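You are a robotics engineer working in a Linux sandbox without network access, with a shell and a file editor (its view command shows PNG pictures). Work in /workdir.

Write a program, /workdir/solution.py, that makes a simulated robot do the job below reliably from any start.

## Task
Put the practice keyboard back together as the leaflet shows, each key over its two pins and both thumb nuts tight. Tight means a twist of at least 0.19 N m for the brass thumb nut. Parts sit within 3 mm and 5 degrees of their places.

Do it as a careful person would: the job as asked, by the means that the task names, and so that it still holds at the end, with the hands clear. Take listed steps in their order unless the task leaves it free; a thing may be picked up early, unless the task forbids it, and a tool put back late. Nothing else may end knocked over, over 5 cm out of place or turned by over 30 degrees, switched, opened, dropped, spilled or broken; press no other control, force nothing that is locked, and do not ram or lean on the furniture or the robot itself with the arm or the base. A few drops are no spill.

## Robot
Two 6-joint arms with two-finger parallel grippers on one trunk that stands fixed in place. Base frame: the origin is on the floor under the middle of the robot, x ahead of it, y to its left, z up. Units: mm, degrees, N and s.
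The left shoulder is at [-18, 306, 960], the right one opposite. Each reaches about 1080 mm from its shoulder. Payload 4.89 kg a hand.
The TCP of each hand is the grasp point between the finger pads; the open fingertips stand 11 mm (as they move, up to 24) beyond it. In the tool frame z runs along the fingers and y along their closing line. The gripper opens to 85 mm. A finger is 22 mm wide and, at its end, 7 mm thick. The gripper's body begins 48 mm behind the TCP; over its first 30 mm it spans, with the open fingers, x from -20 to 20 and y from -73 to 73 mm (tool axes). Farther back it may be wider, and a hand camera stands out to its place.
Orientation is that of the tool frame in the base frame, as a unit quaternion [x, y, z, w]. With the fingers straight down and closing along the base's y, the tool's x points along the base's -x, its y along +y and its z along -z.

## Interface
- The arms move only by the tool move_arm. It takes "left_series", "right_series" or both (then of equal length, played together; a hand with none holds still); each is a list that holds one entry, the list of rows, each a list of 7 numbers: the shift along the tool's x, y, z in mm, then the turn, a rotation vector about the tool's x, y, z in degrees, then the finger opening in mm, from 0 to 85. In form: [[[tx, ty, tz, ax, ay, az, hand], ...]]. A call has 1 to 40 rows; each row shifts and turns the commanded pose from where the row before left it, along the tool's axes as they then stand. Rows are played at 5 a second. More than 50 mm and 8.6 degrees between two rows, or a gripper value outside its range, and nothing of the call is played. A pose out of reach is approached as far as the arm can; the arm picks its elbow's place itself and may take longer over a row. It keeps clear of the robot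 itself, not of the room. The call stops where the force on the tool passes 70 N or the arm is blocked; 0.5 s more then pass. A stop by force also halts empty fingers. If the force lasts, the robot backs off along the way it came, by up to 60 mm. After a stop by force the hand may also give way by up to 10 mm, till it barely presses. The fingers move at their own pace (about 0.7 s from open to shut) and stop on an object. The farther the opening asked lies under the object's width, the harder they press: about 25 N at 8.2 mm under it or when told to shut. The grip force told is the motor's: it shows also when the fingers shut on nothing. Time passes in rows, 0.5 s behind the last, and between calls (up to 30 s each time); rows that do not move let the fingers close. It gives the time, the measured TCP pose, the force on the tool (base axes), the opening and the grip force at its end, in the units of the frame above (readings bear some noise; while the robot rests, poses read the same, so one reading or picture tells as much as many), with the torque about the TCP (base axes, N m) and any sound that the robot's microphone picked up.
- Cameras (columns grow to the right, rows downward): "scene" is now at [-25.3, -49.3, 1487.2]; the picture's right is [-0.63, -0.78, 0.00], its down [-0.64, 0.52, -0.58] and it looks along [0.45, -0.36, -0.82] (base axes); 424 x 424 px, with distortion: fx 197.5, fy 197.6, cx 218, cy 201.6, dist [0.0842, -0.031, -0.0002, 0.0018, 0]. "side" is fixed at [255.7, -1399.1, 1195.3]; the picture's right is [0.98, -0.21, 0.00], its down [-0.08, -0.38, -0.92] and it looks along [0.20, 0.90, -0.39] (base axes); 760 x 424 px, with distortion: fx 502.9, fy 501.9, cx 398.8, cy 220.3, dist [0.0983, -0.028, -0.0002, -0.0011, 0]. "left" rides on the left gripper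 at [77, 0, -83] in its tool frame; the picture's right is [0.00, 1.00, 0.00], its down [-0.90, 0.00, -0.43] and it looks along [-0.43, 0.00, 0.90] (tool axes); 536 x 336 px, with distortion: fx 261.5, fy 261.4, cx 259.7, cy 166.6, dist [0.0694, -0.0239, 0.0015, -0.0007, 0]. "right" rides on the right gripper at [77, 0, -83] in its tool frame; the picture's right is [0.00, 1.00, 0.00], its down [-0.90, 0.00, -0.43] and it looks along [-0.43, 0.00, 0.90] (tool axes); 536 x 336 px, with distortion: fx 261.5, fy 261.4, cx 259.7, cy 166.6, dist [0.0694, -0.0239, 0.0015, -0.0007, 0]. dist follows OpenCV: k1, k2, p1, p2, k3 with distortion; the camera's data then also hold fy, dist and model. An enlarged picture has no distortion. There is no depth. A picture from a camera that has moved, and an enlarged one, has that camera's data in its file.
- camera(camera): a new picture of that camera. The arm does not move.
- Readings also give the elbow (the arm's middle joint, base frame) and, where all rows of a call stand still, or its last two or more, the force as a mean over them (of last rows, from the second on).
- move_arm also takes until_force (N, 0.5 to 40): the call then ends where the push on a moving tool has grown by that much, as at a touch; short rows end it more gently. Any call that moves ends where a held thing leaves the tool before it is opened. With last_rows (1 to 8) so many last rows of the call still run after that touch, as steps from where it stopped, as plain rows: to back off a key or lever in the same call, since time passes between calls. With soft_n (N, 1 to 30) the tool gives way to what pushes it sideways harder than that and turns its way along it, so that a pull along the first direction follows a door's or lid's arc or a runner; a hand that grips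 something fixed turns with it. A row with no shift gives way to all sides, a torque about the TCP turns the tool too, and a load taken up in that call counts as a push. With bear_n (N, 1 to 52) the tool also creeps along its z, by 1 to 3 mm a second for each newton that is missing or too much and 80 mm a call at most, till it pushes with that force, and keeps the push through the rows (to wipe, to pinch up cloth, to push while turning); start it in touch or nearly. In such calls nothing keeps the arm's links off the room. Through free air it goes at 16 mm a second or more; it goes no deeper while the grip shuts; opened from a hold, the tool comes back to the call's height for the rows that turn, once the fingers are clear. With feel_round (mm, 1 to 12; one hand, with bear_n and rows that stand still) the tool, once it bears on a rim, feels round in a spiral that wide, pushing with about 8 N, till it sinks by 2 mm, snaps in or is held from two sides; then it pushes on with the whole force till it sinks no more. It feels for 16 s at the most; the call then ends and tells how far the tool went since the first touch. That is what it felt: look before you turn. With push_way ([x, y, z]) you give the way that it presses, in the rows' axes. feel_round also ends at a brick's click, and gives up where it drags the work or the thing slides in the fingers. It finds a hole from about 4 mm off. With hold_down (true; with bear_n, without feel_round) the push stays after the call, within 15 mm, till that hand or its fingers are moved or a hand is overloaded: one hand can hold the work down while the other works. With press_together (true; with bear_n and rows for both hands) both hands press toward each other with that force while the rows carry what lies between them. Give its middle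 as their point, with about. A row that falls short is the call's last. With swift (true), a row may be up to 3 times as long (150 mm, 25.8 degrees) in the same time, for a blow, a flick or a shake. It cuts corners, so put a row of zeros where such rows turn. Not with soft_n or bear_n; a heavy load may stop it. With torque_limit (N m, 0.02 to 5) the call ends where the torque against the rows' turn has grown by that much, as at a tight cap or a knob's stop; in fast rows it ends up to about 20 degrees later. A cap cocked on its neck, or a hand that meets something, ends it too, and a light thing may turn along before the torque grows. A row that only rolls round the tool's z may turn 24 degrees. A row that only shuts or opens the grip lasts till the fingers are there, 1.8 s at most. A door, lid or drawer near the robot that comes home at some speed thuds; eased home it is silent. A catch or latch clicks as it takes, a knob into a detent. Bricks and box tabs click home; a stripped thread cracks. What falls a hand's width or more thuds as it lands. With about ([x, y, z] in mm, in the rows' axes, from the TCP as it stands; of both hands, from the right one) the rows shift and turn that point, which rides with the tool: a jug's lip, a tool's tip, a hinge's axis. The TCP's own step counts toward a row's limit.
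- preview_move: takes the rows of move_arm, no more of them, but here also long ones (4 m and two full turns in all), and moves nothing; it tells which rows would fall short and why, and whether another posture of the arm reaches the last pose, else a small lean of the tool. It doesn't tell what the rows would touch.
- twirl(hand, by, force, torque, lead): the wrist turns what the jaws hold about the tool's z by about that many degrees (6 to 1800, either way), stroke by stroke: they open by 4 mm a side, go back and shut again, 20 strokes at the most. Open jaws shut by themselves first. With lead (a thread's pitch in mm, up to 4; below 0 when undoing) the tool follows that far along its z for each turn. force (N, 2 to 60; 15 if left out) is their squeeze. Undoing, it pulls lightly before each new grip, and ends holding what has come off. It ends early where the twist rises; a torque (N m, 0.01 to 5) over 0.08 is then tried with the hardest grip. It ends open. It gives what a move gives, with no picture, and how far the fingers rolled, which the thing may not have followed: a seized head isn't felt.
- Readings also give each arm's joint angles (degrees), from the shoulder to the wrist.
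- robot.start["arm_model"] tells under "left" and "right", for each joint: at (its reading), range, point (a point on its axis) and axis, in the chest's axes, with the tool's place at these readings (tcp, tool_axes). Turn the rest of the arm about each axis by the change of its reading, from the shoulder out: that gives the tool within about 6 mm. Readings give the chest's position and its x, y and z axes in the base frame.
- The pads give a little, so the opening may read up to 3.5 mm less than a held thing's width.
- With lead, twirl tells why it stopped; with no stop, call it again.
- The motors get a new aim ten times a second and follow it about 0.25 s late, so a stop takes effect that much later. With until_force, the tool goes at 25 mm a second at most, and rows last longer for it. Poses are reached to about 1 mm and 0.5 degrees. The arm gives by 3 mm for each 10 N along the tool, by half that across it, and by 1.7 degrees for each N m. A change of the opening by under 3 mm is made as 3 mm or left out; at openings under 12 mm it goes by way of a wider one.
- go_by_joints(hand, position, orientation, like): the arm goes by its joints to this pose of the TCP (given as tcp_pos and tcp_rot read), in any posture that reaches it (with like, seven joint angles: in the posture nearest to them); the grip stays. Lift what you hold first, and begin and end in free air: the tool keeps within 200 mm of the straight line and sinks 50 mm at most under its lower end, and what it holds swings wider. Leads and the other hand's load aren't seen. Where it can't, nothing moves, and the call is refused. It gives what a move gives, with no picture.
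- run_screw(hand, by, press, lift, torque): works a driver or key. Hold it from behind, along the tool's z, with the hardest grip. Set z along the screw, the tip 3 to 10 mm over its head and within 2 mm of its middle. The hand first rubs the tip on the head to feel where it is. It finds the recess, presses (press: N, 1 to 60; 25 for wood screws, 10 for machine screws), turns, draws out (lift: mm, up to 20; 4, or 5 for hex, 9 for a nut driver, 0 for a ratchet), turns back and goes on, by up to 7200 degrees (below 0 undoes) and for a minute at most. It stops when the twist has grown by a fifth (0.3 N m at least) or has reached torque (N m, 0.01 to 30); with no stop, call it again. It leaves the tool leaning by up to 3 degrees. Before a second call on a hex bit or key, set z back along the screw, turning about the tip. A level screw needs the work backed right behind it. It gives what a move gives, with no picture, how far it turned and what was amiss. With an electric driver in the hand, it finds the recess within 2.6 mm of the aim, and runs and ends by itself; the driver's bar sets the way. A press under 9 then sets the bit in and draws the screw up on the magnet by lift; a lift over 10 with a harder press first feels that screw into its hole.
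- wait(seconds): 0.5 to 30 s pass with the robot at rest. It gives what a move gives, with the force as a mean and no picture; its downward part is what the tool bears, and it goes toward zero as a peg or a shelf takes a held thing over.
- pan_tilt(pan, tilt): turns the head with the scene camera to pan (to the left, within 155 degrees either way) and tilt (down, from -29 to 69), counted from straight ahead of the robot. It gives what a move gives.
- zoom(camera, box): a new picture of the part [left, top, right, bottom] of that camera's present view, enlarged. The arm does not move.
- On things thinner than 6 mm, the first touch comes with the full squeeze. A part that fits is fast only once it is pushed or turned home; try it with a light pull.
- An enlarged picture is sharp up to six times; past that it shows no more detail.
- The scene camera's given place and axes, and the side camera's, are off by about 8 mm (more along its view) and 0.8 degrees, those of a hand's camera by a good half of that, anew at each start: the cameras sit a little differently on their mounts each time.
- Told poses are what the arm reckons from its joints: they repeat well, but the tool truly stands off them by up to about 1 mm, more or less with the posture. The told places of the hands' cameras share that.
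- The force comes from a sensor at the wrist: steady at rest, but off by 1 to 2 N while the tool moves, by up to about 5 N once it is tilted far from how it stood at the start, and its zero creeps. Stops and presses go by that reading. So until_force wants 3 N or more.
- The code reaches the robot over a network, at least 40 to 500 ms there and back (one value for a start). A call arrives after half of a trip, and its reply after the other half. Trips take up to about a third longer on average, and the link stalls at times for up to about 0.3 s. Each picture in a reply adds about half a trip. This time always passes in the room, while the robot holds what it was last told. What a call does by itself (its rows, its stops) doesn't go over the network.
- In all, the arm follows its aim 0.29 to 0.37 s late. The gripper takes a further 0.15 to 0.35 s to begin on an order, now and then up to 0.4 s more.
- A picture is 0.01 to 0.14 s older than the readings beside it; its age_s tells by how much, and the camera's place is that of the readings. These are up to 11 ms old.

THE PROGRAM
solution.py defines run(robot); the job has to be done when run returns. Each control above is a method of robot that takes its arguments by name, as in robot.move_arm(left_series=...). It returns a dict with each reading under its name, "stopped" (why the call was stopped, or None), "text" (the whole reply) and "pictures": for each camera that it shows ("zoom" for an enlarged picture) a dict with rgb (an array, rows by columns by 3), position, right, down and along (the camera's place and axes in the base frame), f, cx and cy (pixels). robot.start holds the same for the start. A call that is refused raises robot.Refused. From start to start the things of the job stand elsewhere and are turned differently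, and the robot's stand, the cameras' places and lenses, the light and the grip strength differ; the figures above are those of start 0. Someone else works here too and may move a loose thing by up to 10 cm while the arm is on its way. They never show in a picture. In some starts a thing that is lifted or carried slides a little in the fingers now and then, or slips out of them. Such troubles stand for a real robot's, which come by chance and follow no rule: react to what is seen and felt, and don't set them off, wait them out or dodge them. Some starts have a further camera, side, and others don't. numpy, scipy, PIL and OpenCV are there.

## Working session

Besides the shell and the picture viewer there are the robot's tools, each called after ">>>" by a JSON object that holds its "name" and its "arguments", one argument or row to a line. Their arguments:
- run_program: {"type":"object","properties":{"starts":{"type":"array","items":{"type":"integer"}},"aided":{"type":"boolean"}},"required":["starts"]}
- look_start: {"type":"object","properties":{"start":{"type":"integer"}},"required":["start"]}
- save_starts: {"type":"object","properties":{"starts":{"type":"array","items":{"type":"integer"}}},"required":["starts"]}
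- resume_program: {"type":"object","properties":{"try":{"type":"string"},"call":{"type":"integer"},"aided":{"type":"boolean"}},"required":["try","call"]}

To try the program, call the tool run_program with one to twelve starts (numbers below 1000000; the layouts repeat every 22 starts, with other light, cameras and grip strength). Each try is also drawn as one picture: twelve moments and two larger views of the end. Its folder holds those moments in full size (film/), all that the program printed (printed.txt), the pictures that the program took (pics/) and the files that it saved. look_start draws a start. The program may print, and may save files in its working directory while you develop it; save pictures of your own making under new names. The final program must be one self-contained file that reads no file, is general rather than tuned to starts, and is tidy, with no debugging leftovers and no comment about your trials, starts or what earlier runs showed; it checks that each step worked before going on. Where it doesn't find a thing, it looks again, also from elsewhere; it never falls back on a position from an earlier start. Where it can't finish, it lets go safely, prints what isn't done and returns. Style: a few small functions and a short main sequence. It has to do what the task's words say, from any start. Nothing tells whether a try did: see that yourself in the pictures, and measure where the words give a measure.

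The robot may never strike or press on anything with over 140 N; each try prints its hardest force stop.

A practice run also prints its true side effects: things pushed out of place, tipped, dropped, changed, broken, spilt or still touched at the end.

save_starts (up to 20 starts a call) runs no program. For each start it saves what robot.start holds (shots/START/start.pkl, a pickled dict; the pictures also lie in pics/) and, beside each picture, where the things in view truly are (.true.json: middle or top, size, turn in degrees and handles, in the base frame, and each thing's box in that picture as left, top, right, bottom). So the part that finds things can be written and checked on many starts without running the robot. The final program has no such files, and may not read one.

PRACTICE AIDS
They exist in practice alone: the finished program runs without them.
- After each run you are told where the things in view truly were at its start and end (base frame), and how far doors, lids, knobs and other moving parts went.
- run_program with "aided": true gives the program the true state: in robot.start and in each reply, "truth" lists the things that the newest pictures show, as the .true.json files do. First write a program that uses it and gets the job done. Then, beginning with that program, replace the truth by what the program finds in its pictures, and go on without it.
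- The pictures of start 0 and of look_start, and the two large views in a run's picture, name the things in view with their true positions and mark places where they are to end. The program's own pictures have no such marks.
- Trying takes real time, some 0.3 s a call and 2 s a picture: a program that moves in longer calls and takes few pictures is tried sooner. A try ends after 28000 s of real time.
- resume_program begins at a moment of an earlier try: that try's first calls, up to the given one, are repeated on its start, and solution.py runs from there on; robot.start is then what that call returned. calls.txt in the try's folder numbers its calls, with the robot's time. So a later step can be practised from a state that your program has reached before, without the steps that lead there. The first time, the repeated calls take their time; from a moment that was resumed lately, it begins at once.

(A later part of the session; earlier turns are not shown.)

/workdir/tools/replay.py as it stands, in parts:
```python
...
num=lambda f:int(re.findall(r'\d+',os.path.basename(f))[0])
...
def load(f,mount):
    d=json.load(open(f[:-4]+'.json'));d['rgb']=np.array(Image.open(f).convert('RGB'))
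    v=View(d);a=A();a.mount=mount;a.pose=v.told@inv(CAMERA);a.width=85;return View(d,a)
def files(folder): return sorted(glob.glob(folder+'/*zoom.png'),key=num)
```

View /workdir/view/tile_039.png

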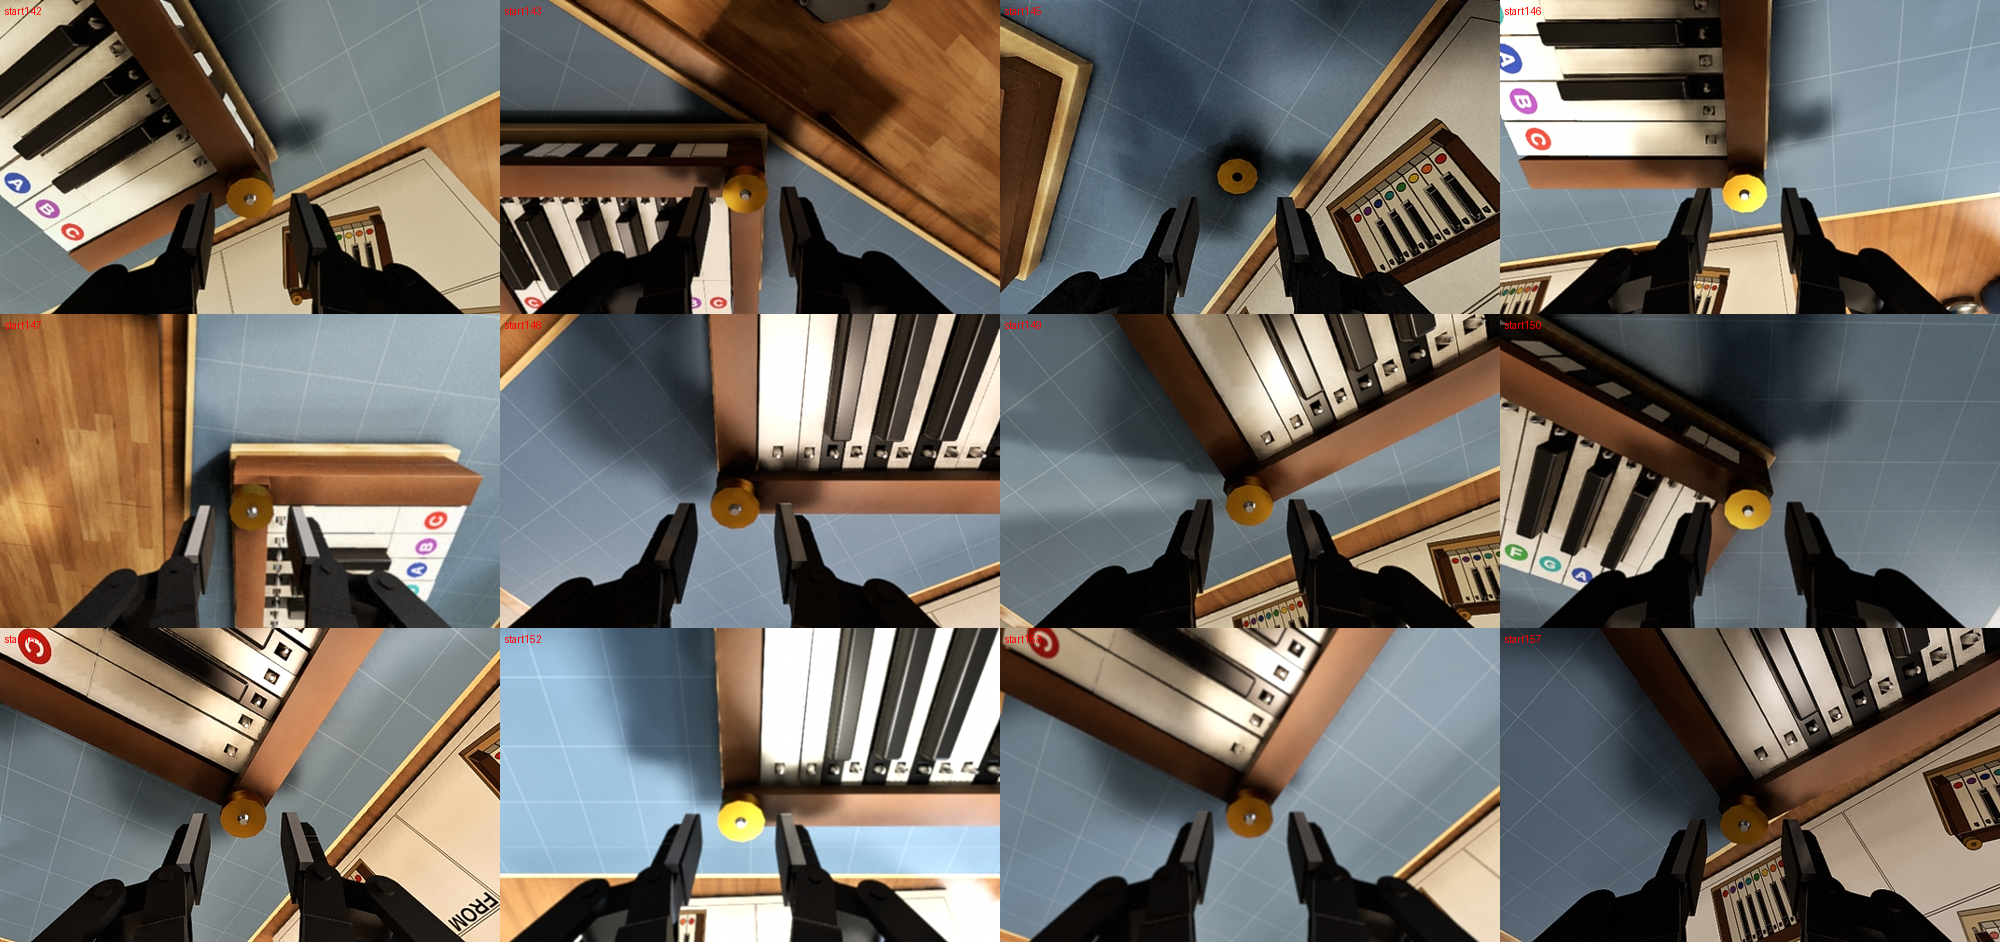

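View /workdir/runs/039_start145/film.png

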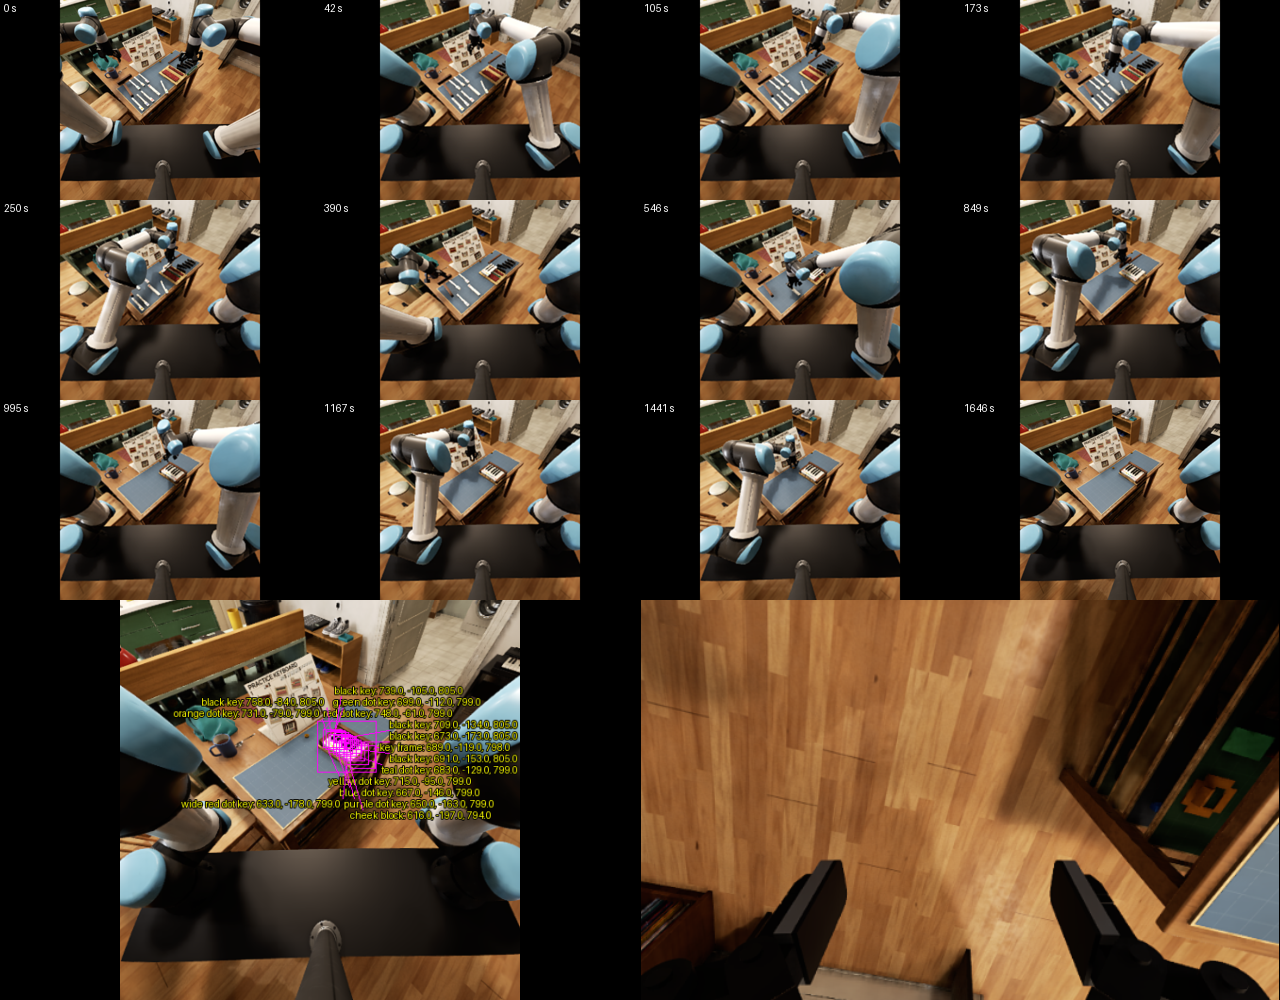

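```bash
cd /workdir && cat src/g_plan.py; cat tools/replay.py tools/t64.py
```

```text
# ---------------------------------------------------------------- planning

BACK_OFF = 130.0
Pick = namedtuple('Pick', 'arm part grip play')  # the play is how much wider than the part the fingers open


class Bench:
    """The arms, the poses of the mat and the key frame, and the parts. Seated ones are given in the frame's axes.
    `attempts` counts how often a part has been taken toward the next seat."""

    def __init__(self, robot):
        self.robot, self.arms = robot, [Arm(robot, 'right'), Arm(robot, 'left')]
        self.mat = self.frame = self.leaflet = None
        self.loose, self.seated, self.built, self.attempts = [], [], FRAME, 0
        self.survey_columns = itertools.cycle((5, 6, 7, 8))

    def add_seated(self, part):
        self.seated.append(part)
        self.built, self.attempts = joined([Thing(FRAME, shift())] + self.seated), 0

    def missing(self):
        found = Counter(part.shape for part in self.seated + self.loose)
        return list((Counter(step[0] for step in STEPS) - found).elements())

    def lift_bars(self):
        for arm in self.arms:
            arm.barred.clear()

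    def other(self, arm):
        return self.arms[arm is self.arms[0]]

    def seeing(self):
        return [arm for arm in self.arms if arm.calibrated]

    def furniture(self):
        """The mat, the table with what stands at its back, and the leaflet that leans behind the mat."""
        return [Thing(MAT, self.mat), Thing(TABLE, self.mat), self.leaflet or Thing(BACKDROP, self.mat @ LEANING)]

    def keyboard(self):
        return [Thing(self.built, self.frame), Thing(PINS, self.frame)]

    def things(self, but=None):
        return [thing for thing in self.keyboard() + self.loose if thing is not but]


@functools.cache
def hand_shape(opening):
    return Shape('hand', None, hand_boxes(opening), spacing=8)


def has_room(arm, pose, opening, obstacles, margin):
    """Whether the arm reaches the pose with its hand and wrist clear of the obstacles."""
    if not arm.reaches(pose):
        return False
    hand, wrist = Thing(hand_shape(round(opening)), pose), arm.posture(pose)[3]
    return all(thing.distance(wrist).min() > 68 and (thing.distance(pose[None, :3, 3]) > 220 or hand.gap(thing) > margin)
               for thing in obstacles)


def comes_down(arm, pose, opening, obstacles, margin):
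    """Whether the hand can come down to the pose, clear of the obstacles and of the robot itself."""
    return arm.reaches(shift(z=100) @ pose) and has_room(arm, pose, opening, obstacles, margin) and arm.has_way(pose)


def keeps_off(arm, pose, other):
    """Whether a hand and its wrist stay clear of the other arm's shoulder."""
    points = np.vstack([apply(pose, hand_shape(40).corners), arm.posture(pose)[3]])
    return norm((points - other.base)[:, :2], axis=1).min() > 290


class Grip:
    """A way to hold a part: the tool's pose in the part's axes, the width between the fingers, and the part's
    pose in the tool's axes. Fingers that close askew swivel the part into line with them."""

    def __init__(self, spot, way, width, skew=0):
        tool = way @ shift(z=-tip_reach(width))
        self.pose, self.width, self.held = spot @ turn(z=skew) @ tool, width, inv(spot @ tool)
        self.span = (width + 22 * abs(np.sin(np.radians(skew)))) / np.cos(np.radians(skew))


def roll_of(pose):
    """How far round its length from its top the side lies that a part turns up."""
    return max(ROLLS, key=lambda roll: (pose @ turn(y=roll))[2, 2])


def top_grips(shape, pitches=(0,), roll=0, skews=(0,)):
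    """Grips from above, with their costs: best is a deep, upright one near the middle, with an end in view."""
    depths = [depth for depth in (9, 7, 5.5) if depth < shape.size[2] - 2]
    for box in shape.boxes if shape in KEYS else shape.boxes[-1:]:
        box = np.r_[box[:4], 0, shape.size[2]] if roll else box
        width, height = (box[1::2] - box[::2])[[2, 0] if roll % 180 else [0, 2]]
        places = [y for y in range(-100, 101, 10) if box[2] + 12 <= y <= box[3] - 8 or y == 0 == box[2] + box[3]]
        for y, depth, flip, pitch, skew in itertools.product(places, depths, (0, 180), pitches, skews):
            unseen = max(0.0, abs(shape.middle[1] + shape.size[1] / 2 * (1 if flip else -1) - y) - 76)
            cost = abs(y - shape.middle[1]) / 10 + unseen / 3 + (abs(pitch) + abs(skew)) / 5 - depth * 0.7 + (not flip)
            toe = 8 * np.sign(pitch) * bool(skew)
            lift = height / 2 - depth + (8 - abs(toe)) * abs(np.sin(np.radians(pitch)))
            spot = shift(box[:2].mean(), y, box[4:].mean()) @ turn(y=roll) @ shift(z=lift)
            grip = Grip(spot, turn(z=flip + 90) @ DOWN @ turn(y=pitch) @ shift(toe), width, skew)
            grip.about = (y, depth, flip, pitch, roll, skew)
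            yield cost, grip


def end_grip(shape, end, flip):
    """A grip on one end (1 or -1) of a part, with the fingers in line with it."""
    box = max(shape.boxes, key=lambda box: (box[2:4] * end).max())
    spot = shift(box[:2].mean(), end * ((box[2:4] * end).max() - 20), box[4:].mean())
    return Grip(spot, turn(x=90 * end) @ turn(z=90 + flip), box[1] - box[0])


def cheapest_first(options):
    return [option[1:] for option in sorted(options, key=lambda option: option[0])]


def twins(thing):
    """The poses in which a part fills the same room."""
    return [thing.pose @ turn(z=yaw) for yaw in TWINS.get(thing.shape, (0,))]


def way_in(arm, thing, grip, play, obstacles, margin):
    """The thing in a twin pose at which the hand can come down to the grip with that much play, if there is one."""
    for pose in sorted(twins(thing), key=lambda twin: abs(arm.posture(twin @ grip.pose)[2])):
        if comes_down(arm, pose @ grip.pose, grip.span + play, obstacles, margin):
            return Thing(thing.shape, pose)
    return None


def plan_transfer(bench, thing, seat):
    """A pick that suits a part both where it lies and at its seat, the tool's pose there, and how far
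    over the seat the fingers have to let go."""
    around = bench.furniture() + bench.things(but=thing)
    pitches, drops = ((0,), (2.5,)) if thing.shape is NUT else ((0, -10, 10, -20, 20), (0.5, 1.5, 3.5, 5, 6.5))
    options = [(cost + drop * 0.4 + (14 - play) / 2 + norm(thing.middle - arm.base) / 200, arm, grip, play, drop)
               for cost, grip in top_grips(thing.shape, pitches) for arm in bench.seeing()
               for play in (14, 7) for drop in drops]
    at_part = functools.cache(lambda arm, grip, play: way_in(arm, thing, grip, play, around, 1.5))
    at_seat = functools.cache(lambda arm, grip, drop: way_in(
        arm, Thing(thing.shape, bench.frame @ shift(z=drop) @ seat), grip, 4, around, 0.6))
    for arm, grip, play, drop in cheapest_first(options):
        if at_part(arm, grip, play) and at_seat(arm, grip, drop):
            return Pick(arm, at_part(arm, grip, play), grip, play), at_seat(arm, grip, drop).pose @ grip.pose, drop
    return None


def swivels_freely(bench, thing, grip, around):
    """Whether a part lies on the mat and stays clear of the rest while that grip turns it."""
    swivel = to_six(grip.held @ grip.pose)
    swept = [Thing(thing.shape, thing.pose @ grip.pose @ from_six(swivel * t) @ inv(grip.pose)) for t in (0.3, 0.6, 1)]
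    on_mat = (abs(apply(inv(bench.mat), thing.middle)[:2]) < MAT.size[:2] / 2).all()
    return on_mat and all(part.gap(other) > 2 for part in swept for other in around[2:])


def plan_lift(bench, thing):
    """A pick for just lifting a part, however far off it lies."""
    around, pitches = bench.furniture() + bench.things(but=thing), (-45, -38, -30, -15, 0, 15, 30, 38, 45)
    for skews in ((0,), (-15, 15, -25, 25, -35, 35, -45, 45, -55, 55)):
        options = [(cost + abs(grip.pose[1, 3]) / 3 + (14 - play) / 2 + norm(thing.middle - arm.base) / 200, arm, grip, play)
                   for cost, grip in top_grips(thing.shape, pitches, roll_of(thing.pose), skews)
                   for arm in bench.seeing() for play in (14, 7) if grip.span + play <= WIDE_OPEN]
        for arm, grip, play in cheapest_first(options):
            part = way_in(arm, thing, grip, play, around, 1.5)
            if part and (skews == (0,) or swivels_freely(bench, part, grip, around)):
                return Pick(arm, part, grip, play)
    return None


def plan_drag(bench, thing):
    """An arm, and the poses from and to which its shut fingertips draw a part that is too far off to grip."""
    arm, box = min(bench.seeing(), key=lambda arm: norm(thing.middle - arm.base)), thing.shape.boxes[-1]
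    around = bench.furniture() + bench.things(but=thing)
    places = np.linspace(box[2] + 3, box[3] - 3, 15)[1:-1]
    spots = apply(thing.pose, [(box[:2].mean(), y, thing.shape.middle[2]) for y in places])
    outward = heading(thing.middle - arm.base)
    for spot, pitch, yaw, flip, way in cheapest_first(
            (norm(spot - arm.base) + pitch + abs(yaw) / 5 + abs(way) / 3 + 10 * (not flip), spot, pitch, yaw, flip, way)
            for spot in spots for pitch in (30, 38, 45, 50) for yaw in range(-30, 31, 10) for flip in (0, 180)
            for way in (0, -30, 30)):
        start = (shift(*spot[:2], thing.corners[:, 2].max()) @ turn(z=outward + yaw) @ turn(y=-pitch) @ DOWN
                 @ shift(-11, 0, -tip_reach(0)) @ turn(z=flip))
        end = shift(*apply(turn(z=outward + way), (-60, 0, 0))) @ start
        if all(has_room(arm, pose, 0, around, 3) for pose in (start, end, shift(z=80) @ end)):
            return arm, start, end
    return None


def plan_put_down(bench, arm, roll, taken):
    """The held part as it would lie, rolled that far, on a free place of the mat within the arm's easy reach."""
    shape, around = arm.held.shape, bench.furniture() + bench.things() + taken
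    spots = ground_grid(bench.mat, 420, 160, 20).reshape(-1, 3)
    spots = spots[np.min([thing.distance(spots) for thing in around[2:]], 0) > 20]
    costs = norm(spots - arm.aim[:3, 3], axis=1) + 8 * np.maximum(abs(norm((spots - arm.base)[:, :2], axis=1) - 600), 210)
    facing = heading((arm.aim @ arm.held.pose)[:3, 1]) - 90
    for spot, yaw, room in cheapest_first((cost + abs(yaw) - 20 * room, spot, yaw, room) for cost, spot in zip(costs, spots)
                                          for yaw in range(-180, 180, 15) for room in (30, 17, 6)):
        part = Thing(shape, shift(*spot) @ turn(z=facing + yaw) @ turn(y=-roll) @ shift(*-shape.middle))
        part.pose = shift(z=spot[2] - part.corners[:, 2].min()) @ part.pose
        if ((abs(apply(inv(bench.mat), part.corners)[:, :2]) < MAT.size[:2] / 2 - 5).all()
                and all(part.gap(other) > room for other in around[2:])
                and comes_down(arm, part.pose @ inv(arm.held.pose), arm.width + 10, around, 0.5)):
            return part
    raise Trouble(f'there is no free place for the {shape.name}')


def plan_turn_over(bench, arm, roll):
    """Where over the mat the other arm can take the held part by an end and roll it upright, for this arm to take
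    it back from above: the part's pose before and after, and the two grips."""
    helper, shape, around = bench.other(arm), arm.held.shape, bench.furniture() + bench.things()
    options = [(abs(norm(spot - helper.base) - 850) + abs(yaw) * 2 + height - slope * 3, spot + height * UP, yaw, slope)
               for spot in ground_grid(bench.mat, 360, 120, 60).reshape(-1, 3)
               for height in (130, 180) for yaw in (0, -20, 20) for slope in (30, 15, 0)]
    regrips = [grip for grip, in cheapest_first(top_grips(shape))[:12]]

    def serves(tool, other_hand):
        return arm.reaches(shift(*after[:3, 2] * 70) @ tool) and has_room(arm, tool, 50, around + [other_hand], 12)

    for (spot, yaw, slope), end, flip in itertools.product(cheapest_first(options), (1, -1), (0, 180)):
        hold = end_grip(shape, end, flip)
        after = (shift(*spot) @ turn(z=heading(helper.base - spot) - 90 * end + yaw) @ turn(x=slope * end)
                 @ shift(*-shape.middle))
        before = after @ shift(*hold.pose[:3, 3]) @ turn(y=-roll) @ shift(*-hold.pose[:3, 3])
        hands = [Thing(hand_shape(40), part @ hold.pose) for part in (before, after)]
        poses = [hand.pose @ shift(z=-back) for hand in hands for back in (0, BACK_OFF)]
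        if (all(keeps_off(helper, pose, arm) and has_room(helper, pose, 40, around, 20) for pose in poses)
                and serves(before @ inv(arm.held.pose), hands[0])):
            for regrip in regrips:
                if serves(after @ regrip.pose, hands[1]):
                    return before, after, hold, regrip
    raise Trouble(f'the {shape.name} cannot be turned upright')


from lib import *
import json,re
num=lambda f:int(re.findall(r'\d+',os.path.basename(f))[0])
class A: pass
def load(f,mount):
    d=json.load(open(f[:-4]+'.json'));d['rgb']=np.array(Image.open(f).convert('RGB'))
    v=View(d);a=A();a.mount=mount;a.pose=v.told@inv(CAMERA);a.width=85;return View(d,a)
def files(folder): return sorted(glob.glob(folder+'/*zoom.png'),key=num)
from replay import *
fs=files('/workdir/keep036/144')
R,L=np.eye(4),np.eye(4)
views=[load(f,L if 9<=k<16 else R) for k,f in enumerate(fs[:22])]
S=pickle.load(open('/workdir/keep035/122/state.pkl','rb'));frame=S['frame']
for m,vs in ((L,views[10:16]),(R,views[16:22])):
    frame,n=solve_mount(m,solve_mount(m,frame,vs)[0],vs);print(n,to_six(m),to_six(frame))
b=Bench(Fake(survey(0)['start']));b.mat=S['mat'];b.frame=frame
for s in STEPS[:9]: b.add_seated(Thing(s[0],s[1]))
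views=[load(f'/workdir/keep036/144/{n}_zoom.png',R) for n in (718,721)]
see_frame(b,views);shape,seat,_=STEPS[9]
for z in (0,6):
    s,t=fit(Thing(shape, b.frame @ shift(z=z) @ seat), views, (1, 1, 3, 2, 1, 0.5), b.keyboard(), 2);print(z,s,to_six(inv(b.frame@seat)@t.pose),(apply(inv(b.frame@seat)@t.pose,shape.corners)-shape.corners)[:,2].round(1))
print(is_bare(b.frame@seat,views))
pickle.dump(dict(R=R,L=L,frame=b.frame),open('/workdir/keep036/144/state.pkl','wb'))
```

```bash
cd /workdir && cat src/b_shapes.py | sed -n 60,140p; grep -n "def spot_leaflet" -A14 src/f_find.py; awk '{print $4}' keep039/039_start145/calls.txt | uniq -c | awk '{printf "%s%s ", substr($2,1,1), $1}' | tail -c 1500
```

```text
    def corners(self):
        return apply(self.pose, self.shape.corners)

    def distance(self, points):
        return distance(apply(inv(self.pose), points), self.shape.boxes)

    def gap(self, other):
        return min(a.distance(apply(b.pose, b.shape.skin)).min() for a, b in ((self, other), (other, self)))

    def overlaps(self, other):
        spine = self.shape.middle + np.linspace(-0.35, 0.35, 9)[:, None] * self.shape.size * (0, 1, 0)
        return other.distance(apply(self.pose, spine)).min() < 2


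def joined(parts):
    """One shape for things that lie square to each other, or nearly so."""
    boxes = [np.sort(apply(part.pose, corners([box])), 0)[3:5].T.ravel() for part in parts for box in part.shape.boxes]
    lines = [part.shape.edges @ part.pose[:3, :3].T + np.outer((1, 0, 0, 0), part.pose[:3, 3]) for part in parts]
    return Shape('keyboard', None, boxes, lines, solid=False)


def hole(x, y, z):
    return (x, y, z), (x, y - 14 * np.sign(y), z), 1 if z else -1, 'hole'


def white_key(name, dot, offset, tail):
    return Shape(f'{name} dot key', 'white',
                 [(-11.25, 11.25, -78, -32, 0, 20), (offset - tail / 2, offset + tail / 2, -32, 82, 0, 20)],
                 [ring(0, -60, 20, 7.5), slot(offset, 50, 20, 5.5, 6.4), slot(offset, 50, 0, 5.5, 6.4, -1),
                  slot(0, -54, 0, 6.5, 14, -1)],
                 [((x, -60, 20), (x, -44, 20), 1, dot) for x in (-6, 6)]
                 + [hole(offset, 50, 20), hole(offset, 50, 0), hole(0, -54, 0)])


MAT = Shape('mat', None, [(-439.5, 439.5, -189.5, 189.5, -9, 0)], [slot(0, 0, 0, 867.4, 367.4)], spacing=30)
FRAME = Shape('key frame', 'red', [(-122, 122, -88, 88, 0, 14), (-94, 94, -66, -8, 14, 26.5), (-94, 94, 38, 62, 14, 26.5)],
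              [slot(0, -37, 14, 188, 58), slot(0, 50, 14, 188, 24), ring(-106, 72, 76, 2), ring(106, 72, 76, 2)], spacing=8)
PINS = Shape('pins', None, [(-109, -103, 69, 75, 14, 76), (103, 109, 69, 75, 14, 76), (-89, 85, 48, 52, 26.5, 54),
                            (-76, 53, -20, -14, 26.5, 37.5)])
KEYS = [white_key('red', 'red', -4.7, 13.1), white_key('orange', 'orange', 0, 13.1),
        white_key('yellow', 'yellow', 4.7, 13.1), white_key('green', 'green', -5.04, 12.43),
        white_key('teal', 'teal', -1.68, 12.43), white_key('blue', 'blue', 1.68, 12.43),
        white_key('purple', 'purple', 5.04, 12.43), white_key('wide red', 'red', 0, 22.5)]
BLACK = Shape('black key', 'black', [(-6, 6, -30.5, 81.6, 0, 20), (-5.5, 5.5, -29.5, 41, 20, 31)],
              [box_edges([(-6, 6, -30.5, 81.6, 0, 20), (-4.6, 4.6, -28.9, 40.3, 20, 31.2)], 12),
               slot(0, 50, 20, 5.6, 6.8), slot(0, 50, 0, 5.6, 6.8, -1)], solid=False)
STRIP = Shape('contact strip', 'green', [(-12, 12, -90, 90, 0, 1.8), (-6, 6, -72, 72, 1.8, 9.8)],
              [ring(0, y, 1.8, 3) for y in (-80, 80)], [((0, y, 1.8), (0, y / 2, 9.8), 1, 'green') for y in (-86, 86)])
CHEEK = Shape('cheek block', 'brown', [(-11, 11, -77.5, 82, 0, 34)], [ring(0, 71.5, 34, 3.45)],
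              [hole(0, 72, 34), hole(0, 72, 0), hole(0, -54, 0)])
RAIL = Shape('rail', 'brown', [(-11, 11, -116.75, 116.75, 0, 12)], [ring(0, y, 12, 3.45) for y in (-106, 106)],
             [hole(0, y, 12) for y in (-106, 106)])
NUT = Shape('thumb nut', 'brass', [(-9, 9, -9, 9, 0, 12), (-3, 3, -12.3, 12.3, 0, 12), (-12.3, 12.3, -3, 3, 0, 12)],
            [ring(0, 0, 12, 12.65, rim=True), ring(0, 0, 0, 12.6, -1, rim=True), ring(0, 0, 12, 3.25)],
            solid=False)
TABLE = Shape('table', None, [(-480, 480, -220, 600, -40, -9), (-700, 700, 305, 600, -9, 110)], spacing=60)
LEAFLET = Shape('leaflet', None, [(-215, 215, 0, 150, -80, 340)], [box_edges([(-211, 211, 0, 1, 0, 297)], 12)],
                spacing=15, solid=False)
BACKDROP = Shape('room for the leaflet', None, [(-340, 340, 0, 150, -80, 340)], spacing=15)
LEANING = shift(0, 205, -9) @ turn(x=-30)
TWINS = {STRIP: (0, 180), RAIL: (0, 180), NUT: range(0, 360, 30)}

THREAD_STARTS = [shift(x, 72, 67) for x in (-106, 106)]
THREAD_END, THREAD_PITCH = 61.0, 1.0
FIRM, TIGHT = 0.28, 0.2  # N m: the twist aimed at, and the 0.19 asked for plus the sensor's noise


def way_down(pin, neighbour=0, x=0.0, y=0.0):
    """Points over a seat, from the height of its first pin on. They swerve round the edge of a neighbour's top."""
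    return [(0, 0, pin)] + [(x, y, neighbour + 3), (x, y, neighbour - 2), (0, 0, neighbour / 2)] * bool(neighbour)


# The leaflet's steps: a part, its seat on the frame, and its way there.
STEPS = ([(STRIP, shift(0, 15, 14) @ turn(z=90), way_down(9))]
         + [(key, shift(-82.25 + 23.5 * k, 0, 26.5), way_down(27.5, 20, x=0.7)) for k, key in enumerate(KEYS)]
         + [(BLACK, shift(x, 0, 26.5), way_down(27.5, 20, y=1.0)) for x in (-72.85, -44.65, -3.36, 23.5, 50.36)]
         + [(CHEEK, shift(106 * side, 0, 15), way_down(61, 32, x=0.8 * side)) for side in (-1, 1)]
         + [(RAIL, shift(0, 72, 49) @ turn(z=90), way_down(27))]
         + [(NUT, start, way_down(9)) for start in THREAD_STARTS])


141:def spot_leaflet(views, mat):
142-    """Finds the leaflet, which leans behind the mat, by its foot and its sides."""
143-    return best(fit(Thing(LEAFLET, mat @ shift(u, v) @ LEANING), views, (9, 9, 4, 1, 1, 2), searches=3)
144-                for u in range(-160, 161, 20) for v in (0, 20))
145-
146-
147-def spot_frame(views, mat):
148-    """Finds the key frame by the wider of its red felts."""
149-    grid = ground_grid(mat @ shift(z=29), 500, 260, 2.5)
150-    spots = itertools.islice(patches(colour_votes(views, grid, 'red'), grid, 58, 188), 1)
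151-    return best(fit(Thing(FRAME, at_height(patch, mat[2, 3] + 3) @ turn(z=yaw) @ shift(y=37)),
152-                    nearest_views(views, patch[:3, 3]), (8, 8, 6, 1, 1, 2), searches=2)
153-                for patch in spots for yaw in (90, -90))
154-
155-
m1 z1 p89 m4 z1 m5 z1 m1 z1 m1 z1 m1 z1 m1 z1 m3 p1 m1 z1 p1 m1 z1 p1 m1 z1 p1 m1 z1 p4 m2 z1 m5 z1 m1 z1 m1 z1 m1 z1 m1 z1 m3 p1 m1 z1 p1 m1 z1 p1 m1 z1 p1 m1 z1 p4 m2 z1 m5 z1 m1 z1 m1 z1 m3 p1 m1 z1 p1 m1 z1 p1 m1 z1 p1 m1 z1 p11 m2 z1 m5 z1 m1 z1 m3 p1 m1 z1 p1 m1 z1 p1 m3 z1 p1 m1 z1 p103 m2 z1 m5 z1 m1 z1 m1 z1 m3 p1 m1 z1 p1 m1 z1 p1 m1 z1 p1 m1 z1 p2 m2 z1 m5 z1 m1 z1 m3 p1 m1 z1 p1 m1 z1 p1 m1 z1 p1 m1 z1 p2 m2 z1 m5 z1 m1 z1 m3 p1 m1 z1 p1 m1 z1 p1 m1 z1 p1 m1 z1 p2 m2 z1 m5 z1 m1 z1 m3 p1 m1 z1 p1 m1 z1 p1 m1 z1 p1 m1 z1 p6 m2 z1 m5 z1 m1 z1 m2 z1 m1 z1 m2 z1 m1 z1 m1 z1 m1 z1 m3 p1 m1 z1 p1 m1 z1 p1 m1 z1 p1 m1 z1 p2 m2 z1 m5 z1 m1 z1 m1 z1 m1 z1 m1 z1 m3 p1 m1 z1 p1 m1 z1 p1 m3 z1 p1 m1 z1 p253 m2 z1 m5 z1 m1 z1 m1 z1 m1 z1 m3 p1 m1 z1 p1 m1 z1 p1 m1 z1 p1 m1 z1 p40 m2 z1 m8 p1 m1 z1 p1 m1 z1 p1 m1 z1 p1 m1 z1 p1 m1 z1 p1 m1 z1 p1 m1 z1 p40 m2 z1 m5 z1 m1 z1 m1 z1 m1 z1 m3 p1 m1 z1 p1 m1 z1 p1 m3 z1 p1 m1 z1 p4 m2 z1 m5 z1 m1 z1 m1 z1 m3 p1 m1 z1 p1 m1 z1 p1 m1 z1 p1 m1 z1 p1 m4 z1 m4 p1 m4 p1 m3 z1 p1 m1 z1 p13 m4 z1 m4 p1 m4 p1 m3 z1 p1 m1 z1 p13 m4 z1 m4 p1 m4 p1 m3 z1 p1 m1 z1 p13 m4 z1 m4 p1 m4 p1 m3 z1 p1 m1 z1 p13 m4 z1 m4 p1 m4 p1 m3 z1 p1 m1 z1 p13 m4 z1 m4 p1 m4 p1 m3 z1 p1 m1 z1 p13 m4 z1 m4 p1 m4 p1 m3 z1 p1 m1 z1 p13 m4 z1 m4 p1 m4 p1 m3 z1 p1 m1 z1 p13 m4 z1 m4 p1 m4 p1 m3 z1 p1 m1 z1 p13 m4 z1 m4 p1 m4 p1 m3 z1 p1 m1 z1 p13 m4 z1 m4 p1 m4 p1 m3 z1 p1 m1 z1 p13 m4 z1 m4 p1 m4 p1 m3 z1 p1 m1 z1 p13 m4 z1 m4 p1 m4 p1 m3 z1 p1 m1 z1 p13 m4 z1 m4 p1 m6 
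```

```bash
cd /workdir && cat tools/lib.py | head -60; cat > tools/t70.py <<'EOF'
from replay import *
fs=files('/workdir/keep039/039_start145/pics')
for k,f in enumerate(fs[:40]+fs[-50:]):
    d=json.load(open(f[:-4]+'.json'))
    print(k,num(f),d.get('camera'),np.round(d['position']),round(d['f']),end=' | ')
print(d.keys())
EOF
cd tools; python t70.py; ls ../keep039/039_start145/pics | head -20; head -60 ../keep039/039_start145/calls.txt | tr '\n' ';'
```

```text
import pickle,glob,sys,time,os
from PIL import Image
for f in sorted(glob.glob('/workdir/src/[a-w]_*.py')): exec(compile(open(f).read(),f,'exec'))
np.set_printoptions(precision=2,suppress=True,linewidth=190)
def asview(d,mounts=None):
    v=View.__new__(View);v.__dict__.update(d);v.rgb=v.rgb.astype(np.float32)
    if mounts: v.mount=mounts[d['arm']]
    return v
def survey(i):
    d=pickle.load(open(glob.glob(f'/workdir/runs/00[89]_start{i}/survey.pkl')[0],'rb'))
    d['mounts']={'left':np.eye(4),'right':np.eye(4)}
    if os.path.exists(f'/workdir/cal/{i}.pkl'): d.update(pickle.load(open(f'/workdir/cal/{i}.pkl','rb')))
    d['views']=[asview(v,d['mounts']) for v in d['views']];return d
def topview(views,T,hx,hy,res):
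    G=ground_grid(T,hx,hy,res);P=G.reshape(-1,3);best=np.full(len(P),1e9);out=np.zeros((len(P),3),np.uint8)
    for v in views:
        c=norm(P-v.pose[:3,3],axis=1);ok=c<best;ok[ok]=v.shows(P[ok]);out[ok]=v.colours(v.project(G)).reshape(-1,3)[ok];best[ok]=c[ok]
    return out.reshape(G.shape)[::-1].copy()
def grid(ims,cols,f):
    ims=list(ims)+[ims[0]*0]*(-len(ims)%cols)
    Image.fromarray(np.vstack([np.hstack(ims[r:r+cols]) for r in range(0,len(ims),cols)]).astype(np.uint8)).save(f)
def closeups(name):
    m=pickle.load(open('/workdir/cal/0.pkl','rb'))['mounts']['right'];out=[]
    for f in sorted(glob.glob(f'/workdir/runs/006_start0/{name}_?.pkl')):
        v=View(pickle.load(open(f,'rb')));v.mount=m;out.append(v)
    return out
def overlay(v,things,sc=1,col=(0,255,0)):
    im=cv2.resize(v.rgb.astype(np.uint8),None,fx=sc,fy=sc,interpolation=cv2.INTER_CUBIC)
    for t in things:
        E=t.shape.edges;eye=apply(inv(t.pose),v.pose[:3,3])
        E=E[np.einsum('nkj,nj->nk',E[:,2:],unit(eye-E[:,0])).max(1)>.1];E=E[in_sight(t,E[:,0],v,())]
        for u in v.project(apply(t.pose,E[:,0])): cv2.circle(im,tuple(int(round(x)) for x in (u+.5)*sc-.5),1 if sc>=1 else 0,col,-1)
    return im
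def pad(im,w=536,h=336):
    o=np.zeros((h,w,3),np.uint8);o[:min(h,im.shape[0]),:min(w,im.shape[1])]=im[:h,:w];return o
DEBUG=True
SH={s.name:s for s in KEYS+[BLACK,STRIP,CHEEK,RAIL,NUT,FRAME]}
class Fake:
    def __init__(s,st): s.start=st
    def preview_move(s,**k): return {'text':'every row is in reach'}
def bench_of(i):
    d=survey(i);b=Bench(Fake(d['start']));b.mat=d['matfit'];f=pickle.load(open(f'/workdir/cal/found{i}.pkl','rb'))
    b.frame=f[0][1];b.loose=[Thing(SH[n],p) for n,p in f[1:]]
    for a in b.arms: a.calibrated=any(v.arm==a.name and v.tag=='survey' for v in d['views'])
    return b
def LOG(*a,**k): print(*a)
def kept(run,n):
    d=pickle.load(open(glob.glob(f'/workdir/runs/{run}/k{int(n):03d}.pkl')[0],'rb'))
    d['views']=[asview(v) for v in d['views']];d['things']=[Thing(SH[n],p) for n,p in d['things']];return d
def bench_from(d):
    st=d['state'];s=dict(survey(0)['start']);s.update(st['start']);b=Bench(Fake(s))
    b.mat, b.frame, b.loose = st['mat'], st['frame'], [Thing(SH[n], p) for n, p in st['loose']]
    for k in range(st['seated']): b.add_seated(Thing(STEPS[k][0], st['built'][k] if 'built' in st else STEPS[k][1]))
    for a, e in zip(b.arms, st['arms']):
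        a.__dict__.update(e); a.held = a.held and Thing(SH[a.held[0]], a.held[1]);a.pose=a.aim.copy()
    return b
0 6 None [ 296. -334. 1286.] 264 | 1 9 None [ 361.   -4. 1287.] 264 | 2 15 None [ 305.  325. 1288.] 264 | 3 22 None [ 842. -454. 1080.] 264 | 4 25 None [ 877. -300. 1001.] 264 | 5 28 None [ 826. -142. 1062.] 264 | 6 32 None [ 694. -306. 1080.] 264 | 7 35 None [ 544. -159. 1081.] 264 | 8 39 None [ 683.   -5. 1061.] 264 | 9 42 None [ 396.  -10. 1080.] 264 | 10 48 None [ 580.  174. 1082.] 264 | 11 52 None [ 247.  138. 1082.] 264 | 12 55 None [ 430.  322. 1082.] 264 | 13 59 None [ 727.  -40. 1047.] 374 | 14 62 None [621.  95. 990.] 501 | 15 66 None [ 645.  -68. 1050.] 440 | 16 69 None [ 634.  -66. 1068.] 412 | 17 72 None [ 641.  -57. 1068.] 422 | 18 76 None [ 634. -154. 1048.] 382 | 19 82 None [ 639.  -60. 1057.] 434 | 20 86 None [ 472. -100.  999.] 428 | 21 89 None [ 675. -125. 1067.] 351 | 22 92 None [ 623. -157. 1077.] 382 | 23 96 None [ 618. -145. 1078.] 361 | 24 99 None [ 702. -193. 1058.] 374 | 25 103 None [ 606. -420.  977.] 529 | 26 106 None [ 758. -268. 1021.] 507 | 27 112 None [ 656. -297.  903.] 264 | 28 119 None [ 633. -196.  964.] 264 | 29 122 None [ 633. -196.  898.] 264 | 30 128 None [ 558.  -81. 1009.] 375 | 31 132 None [ 711. -231. 1029.] 328 | 32 135 None [ 308.  147. 1016.] 406 | 33 138 None [ 458.   -4. 1004.] 412 | 34 147 None [480. 193. 922.] 264 | 35 154 None [ 813. -112.  972.] 264 | 36 156 None [ 811. -116.  938.] 264 | 37 158 None [ 811. -116.  938.] 264 | 38 160 None [ 810. -116.  938.] 264 | 39 162 None [ 811. -116.  938.] 264 | 40 1218 None [ 818. -258.  980.] 496 | 41 1221 None [ 839. -144. 1008.] 494 | 42 1228 None [864. -74. 899.] 264 | 43 1234 None [ 650. -264.  950.] 264 | 44 1236 None [ 647. -263.  939.] 264 | 45 1238 None [ 648.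 -262.  937.] 264 | 46 1245 None [ 586. -104. 1035.] 366 | 47 1248 None [ 737. -254. 1055.] 344 | 48 1251 None [733.  37. 973.] 1051 | 49 1254 None [ 894. -164.  971.] 1194 | 50 1260 None [947.  25. 933.] 264 | 51 1275 None [641. 107. 987.] 1026 | 52 1278 None [766. -52. 995.] 1027 | 53 1296 None [723. 107. 916.] 264 | 54 1310 None [711. -50. 983.] 1063 | 55 1313 None [659.  81. 998.] 1027 | 56 1332 None [723. 109. 912.] 264 | 57 1346 None [712. -50. 983.] 1063 | 58 1349 None [659.  80. 998.] 1027 | 59 1367 None [721. 108. 912.] 264 | 60 1382 None [709. -47. 983.] 1064 | 61 1385 None [658.  80. 999.] 1015 | 62 1403 None [723. 109. 913.] 264 | 63 1418 None [710. -48. 983.] 1064 | 64 1421 None [ 657.   82. 1000.] 1027 | 65 1439 None [722. 110. 910.] 264 | 66 1453 None [710. -48. 983.] 1064 | 67 1456 None [ 657.   82. 1000.] 1027 | 68 1475 None [720. 110. 913.] 264 | 69 1489 None [710. -49. 984.] 1077 | 70 1492 None [657.  82. 999.] 1027 | 71 1510 None [722. 109. 911.] 264 | 72 1525 None [711. -48. 984.] 1064 | 73 1528 None [ 657.   82. 1000.] 1027 | 74 1546 None [723. 110. 914.] 264 | 75 1560 None [709. -47. 983.] 1064 | 76 1563 None [658.  81. 998.] 1027 | 77 1581 None [723. 110. 913.] 264 | 78 1596 None [711. -50. 983.] 1064 | 79 1599 None [659.  80. 999.] 1014 | 80 1617 None [723. 110. 912.] 264 | 81 1631 None [712. -49. 983.] 1065 | 82 1634 None [ 659.   81. 1000.] 1027 | 83 1653 None [722. 109. 912.] 264 | 84 1667 None [711. -50. 984.] 1064 | 85 1670 None [ 659.   80. 1000.] 1027 | 86 1688 None [722. 109. 914.] 264 | 87 1703 None [711. -50. 985.] 1078 | 88 1706 None [ 659.   80. 1001.] 1027 | 89 1724 None [723. 110. 915.] 264 | dict_keys(['position', 'right', 'down', 'along', 'f', 'cx', 'cy', 'age_s'])
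000_left.json
000_left.png
000_right.json
000_right.png
000_scene.json
000_scene.png
000_side.json
000_side.png
006_zoom.json
006_zoom.png
009_zoom.json
009_zoom.png
015_zoom.json
015_zoom.png
022_zoom.json
022_zoom.png
025_zoom.json
025_zoom.png
028_zoom.json
028_zoom.png
1 0.1 s preview_move;2 1.0 s move_arm;3 4.2 s move_arm;4 7.0 s move_arm;5 7.0 s zoom;6 7.1 s preview_move;7 10.1 s move_arm;8 10.2 s zoom;9 10.3 s preview_move;10 11.2 s move_arm;11 15.8 s move_arm;12 18.9 s move_arm;13 19.0 s zoom;14 21.6 s preview_move;15 22.5 s move_arm;16 25.7 s move_arm;17 30.1 s move_arm;18 30.1 s zoom;19 30.2 s preview_move;20 32.4 s move_arm;21 32.5 s zoom;22 32.6 s preview_move;23 34.7 s move_arm;24 34.8 s zoom;25 34.9 s preview_move;26 37.2 s move_arm;27 37.3 s zoom;28 37.4 s preview_move;29 39.8 s move_arm;30 39.8 s zoom;31 39.9 s preview_move;32 42.3 s move_arm;33 42.3 s zoom;34 42.4 s preview_move;35 45.2 s move_arm;36 45.3 s zoom;37 45.4 s preview_move;38 46.3 s move_arm;39 51.1 s move_arm;40 55.0 s move_arm;41 55.1 s zoom;42 55.2 s preview_move;43 58.1 s move_arm;44 58.2 s zoom;45 58.3 s preview_move;46 60.9 s move_arm;47 60.9 s zoom;48 61.8 s preview_move;49 67.2 s move_arm;50 67.2 s zoom;51 67.3 s preview_move;52 70.5 s move_arm;53 70.5 s zoom;54 70.7 s preview_move;55 72.6 s move_arm;56 72.7 s zoom;57 72.8 s preview_move;58 74.5 s move_arm;59 74.6 s zoom;60 74.7 s preview_move;
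```

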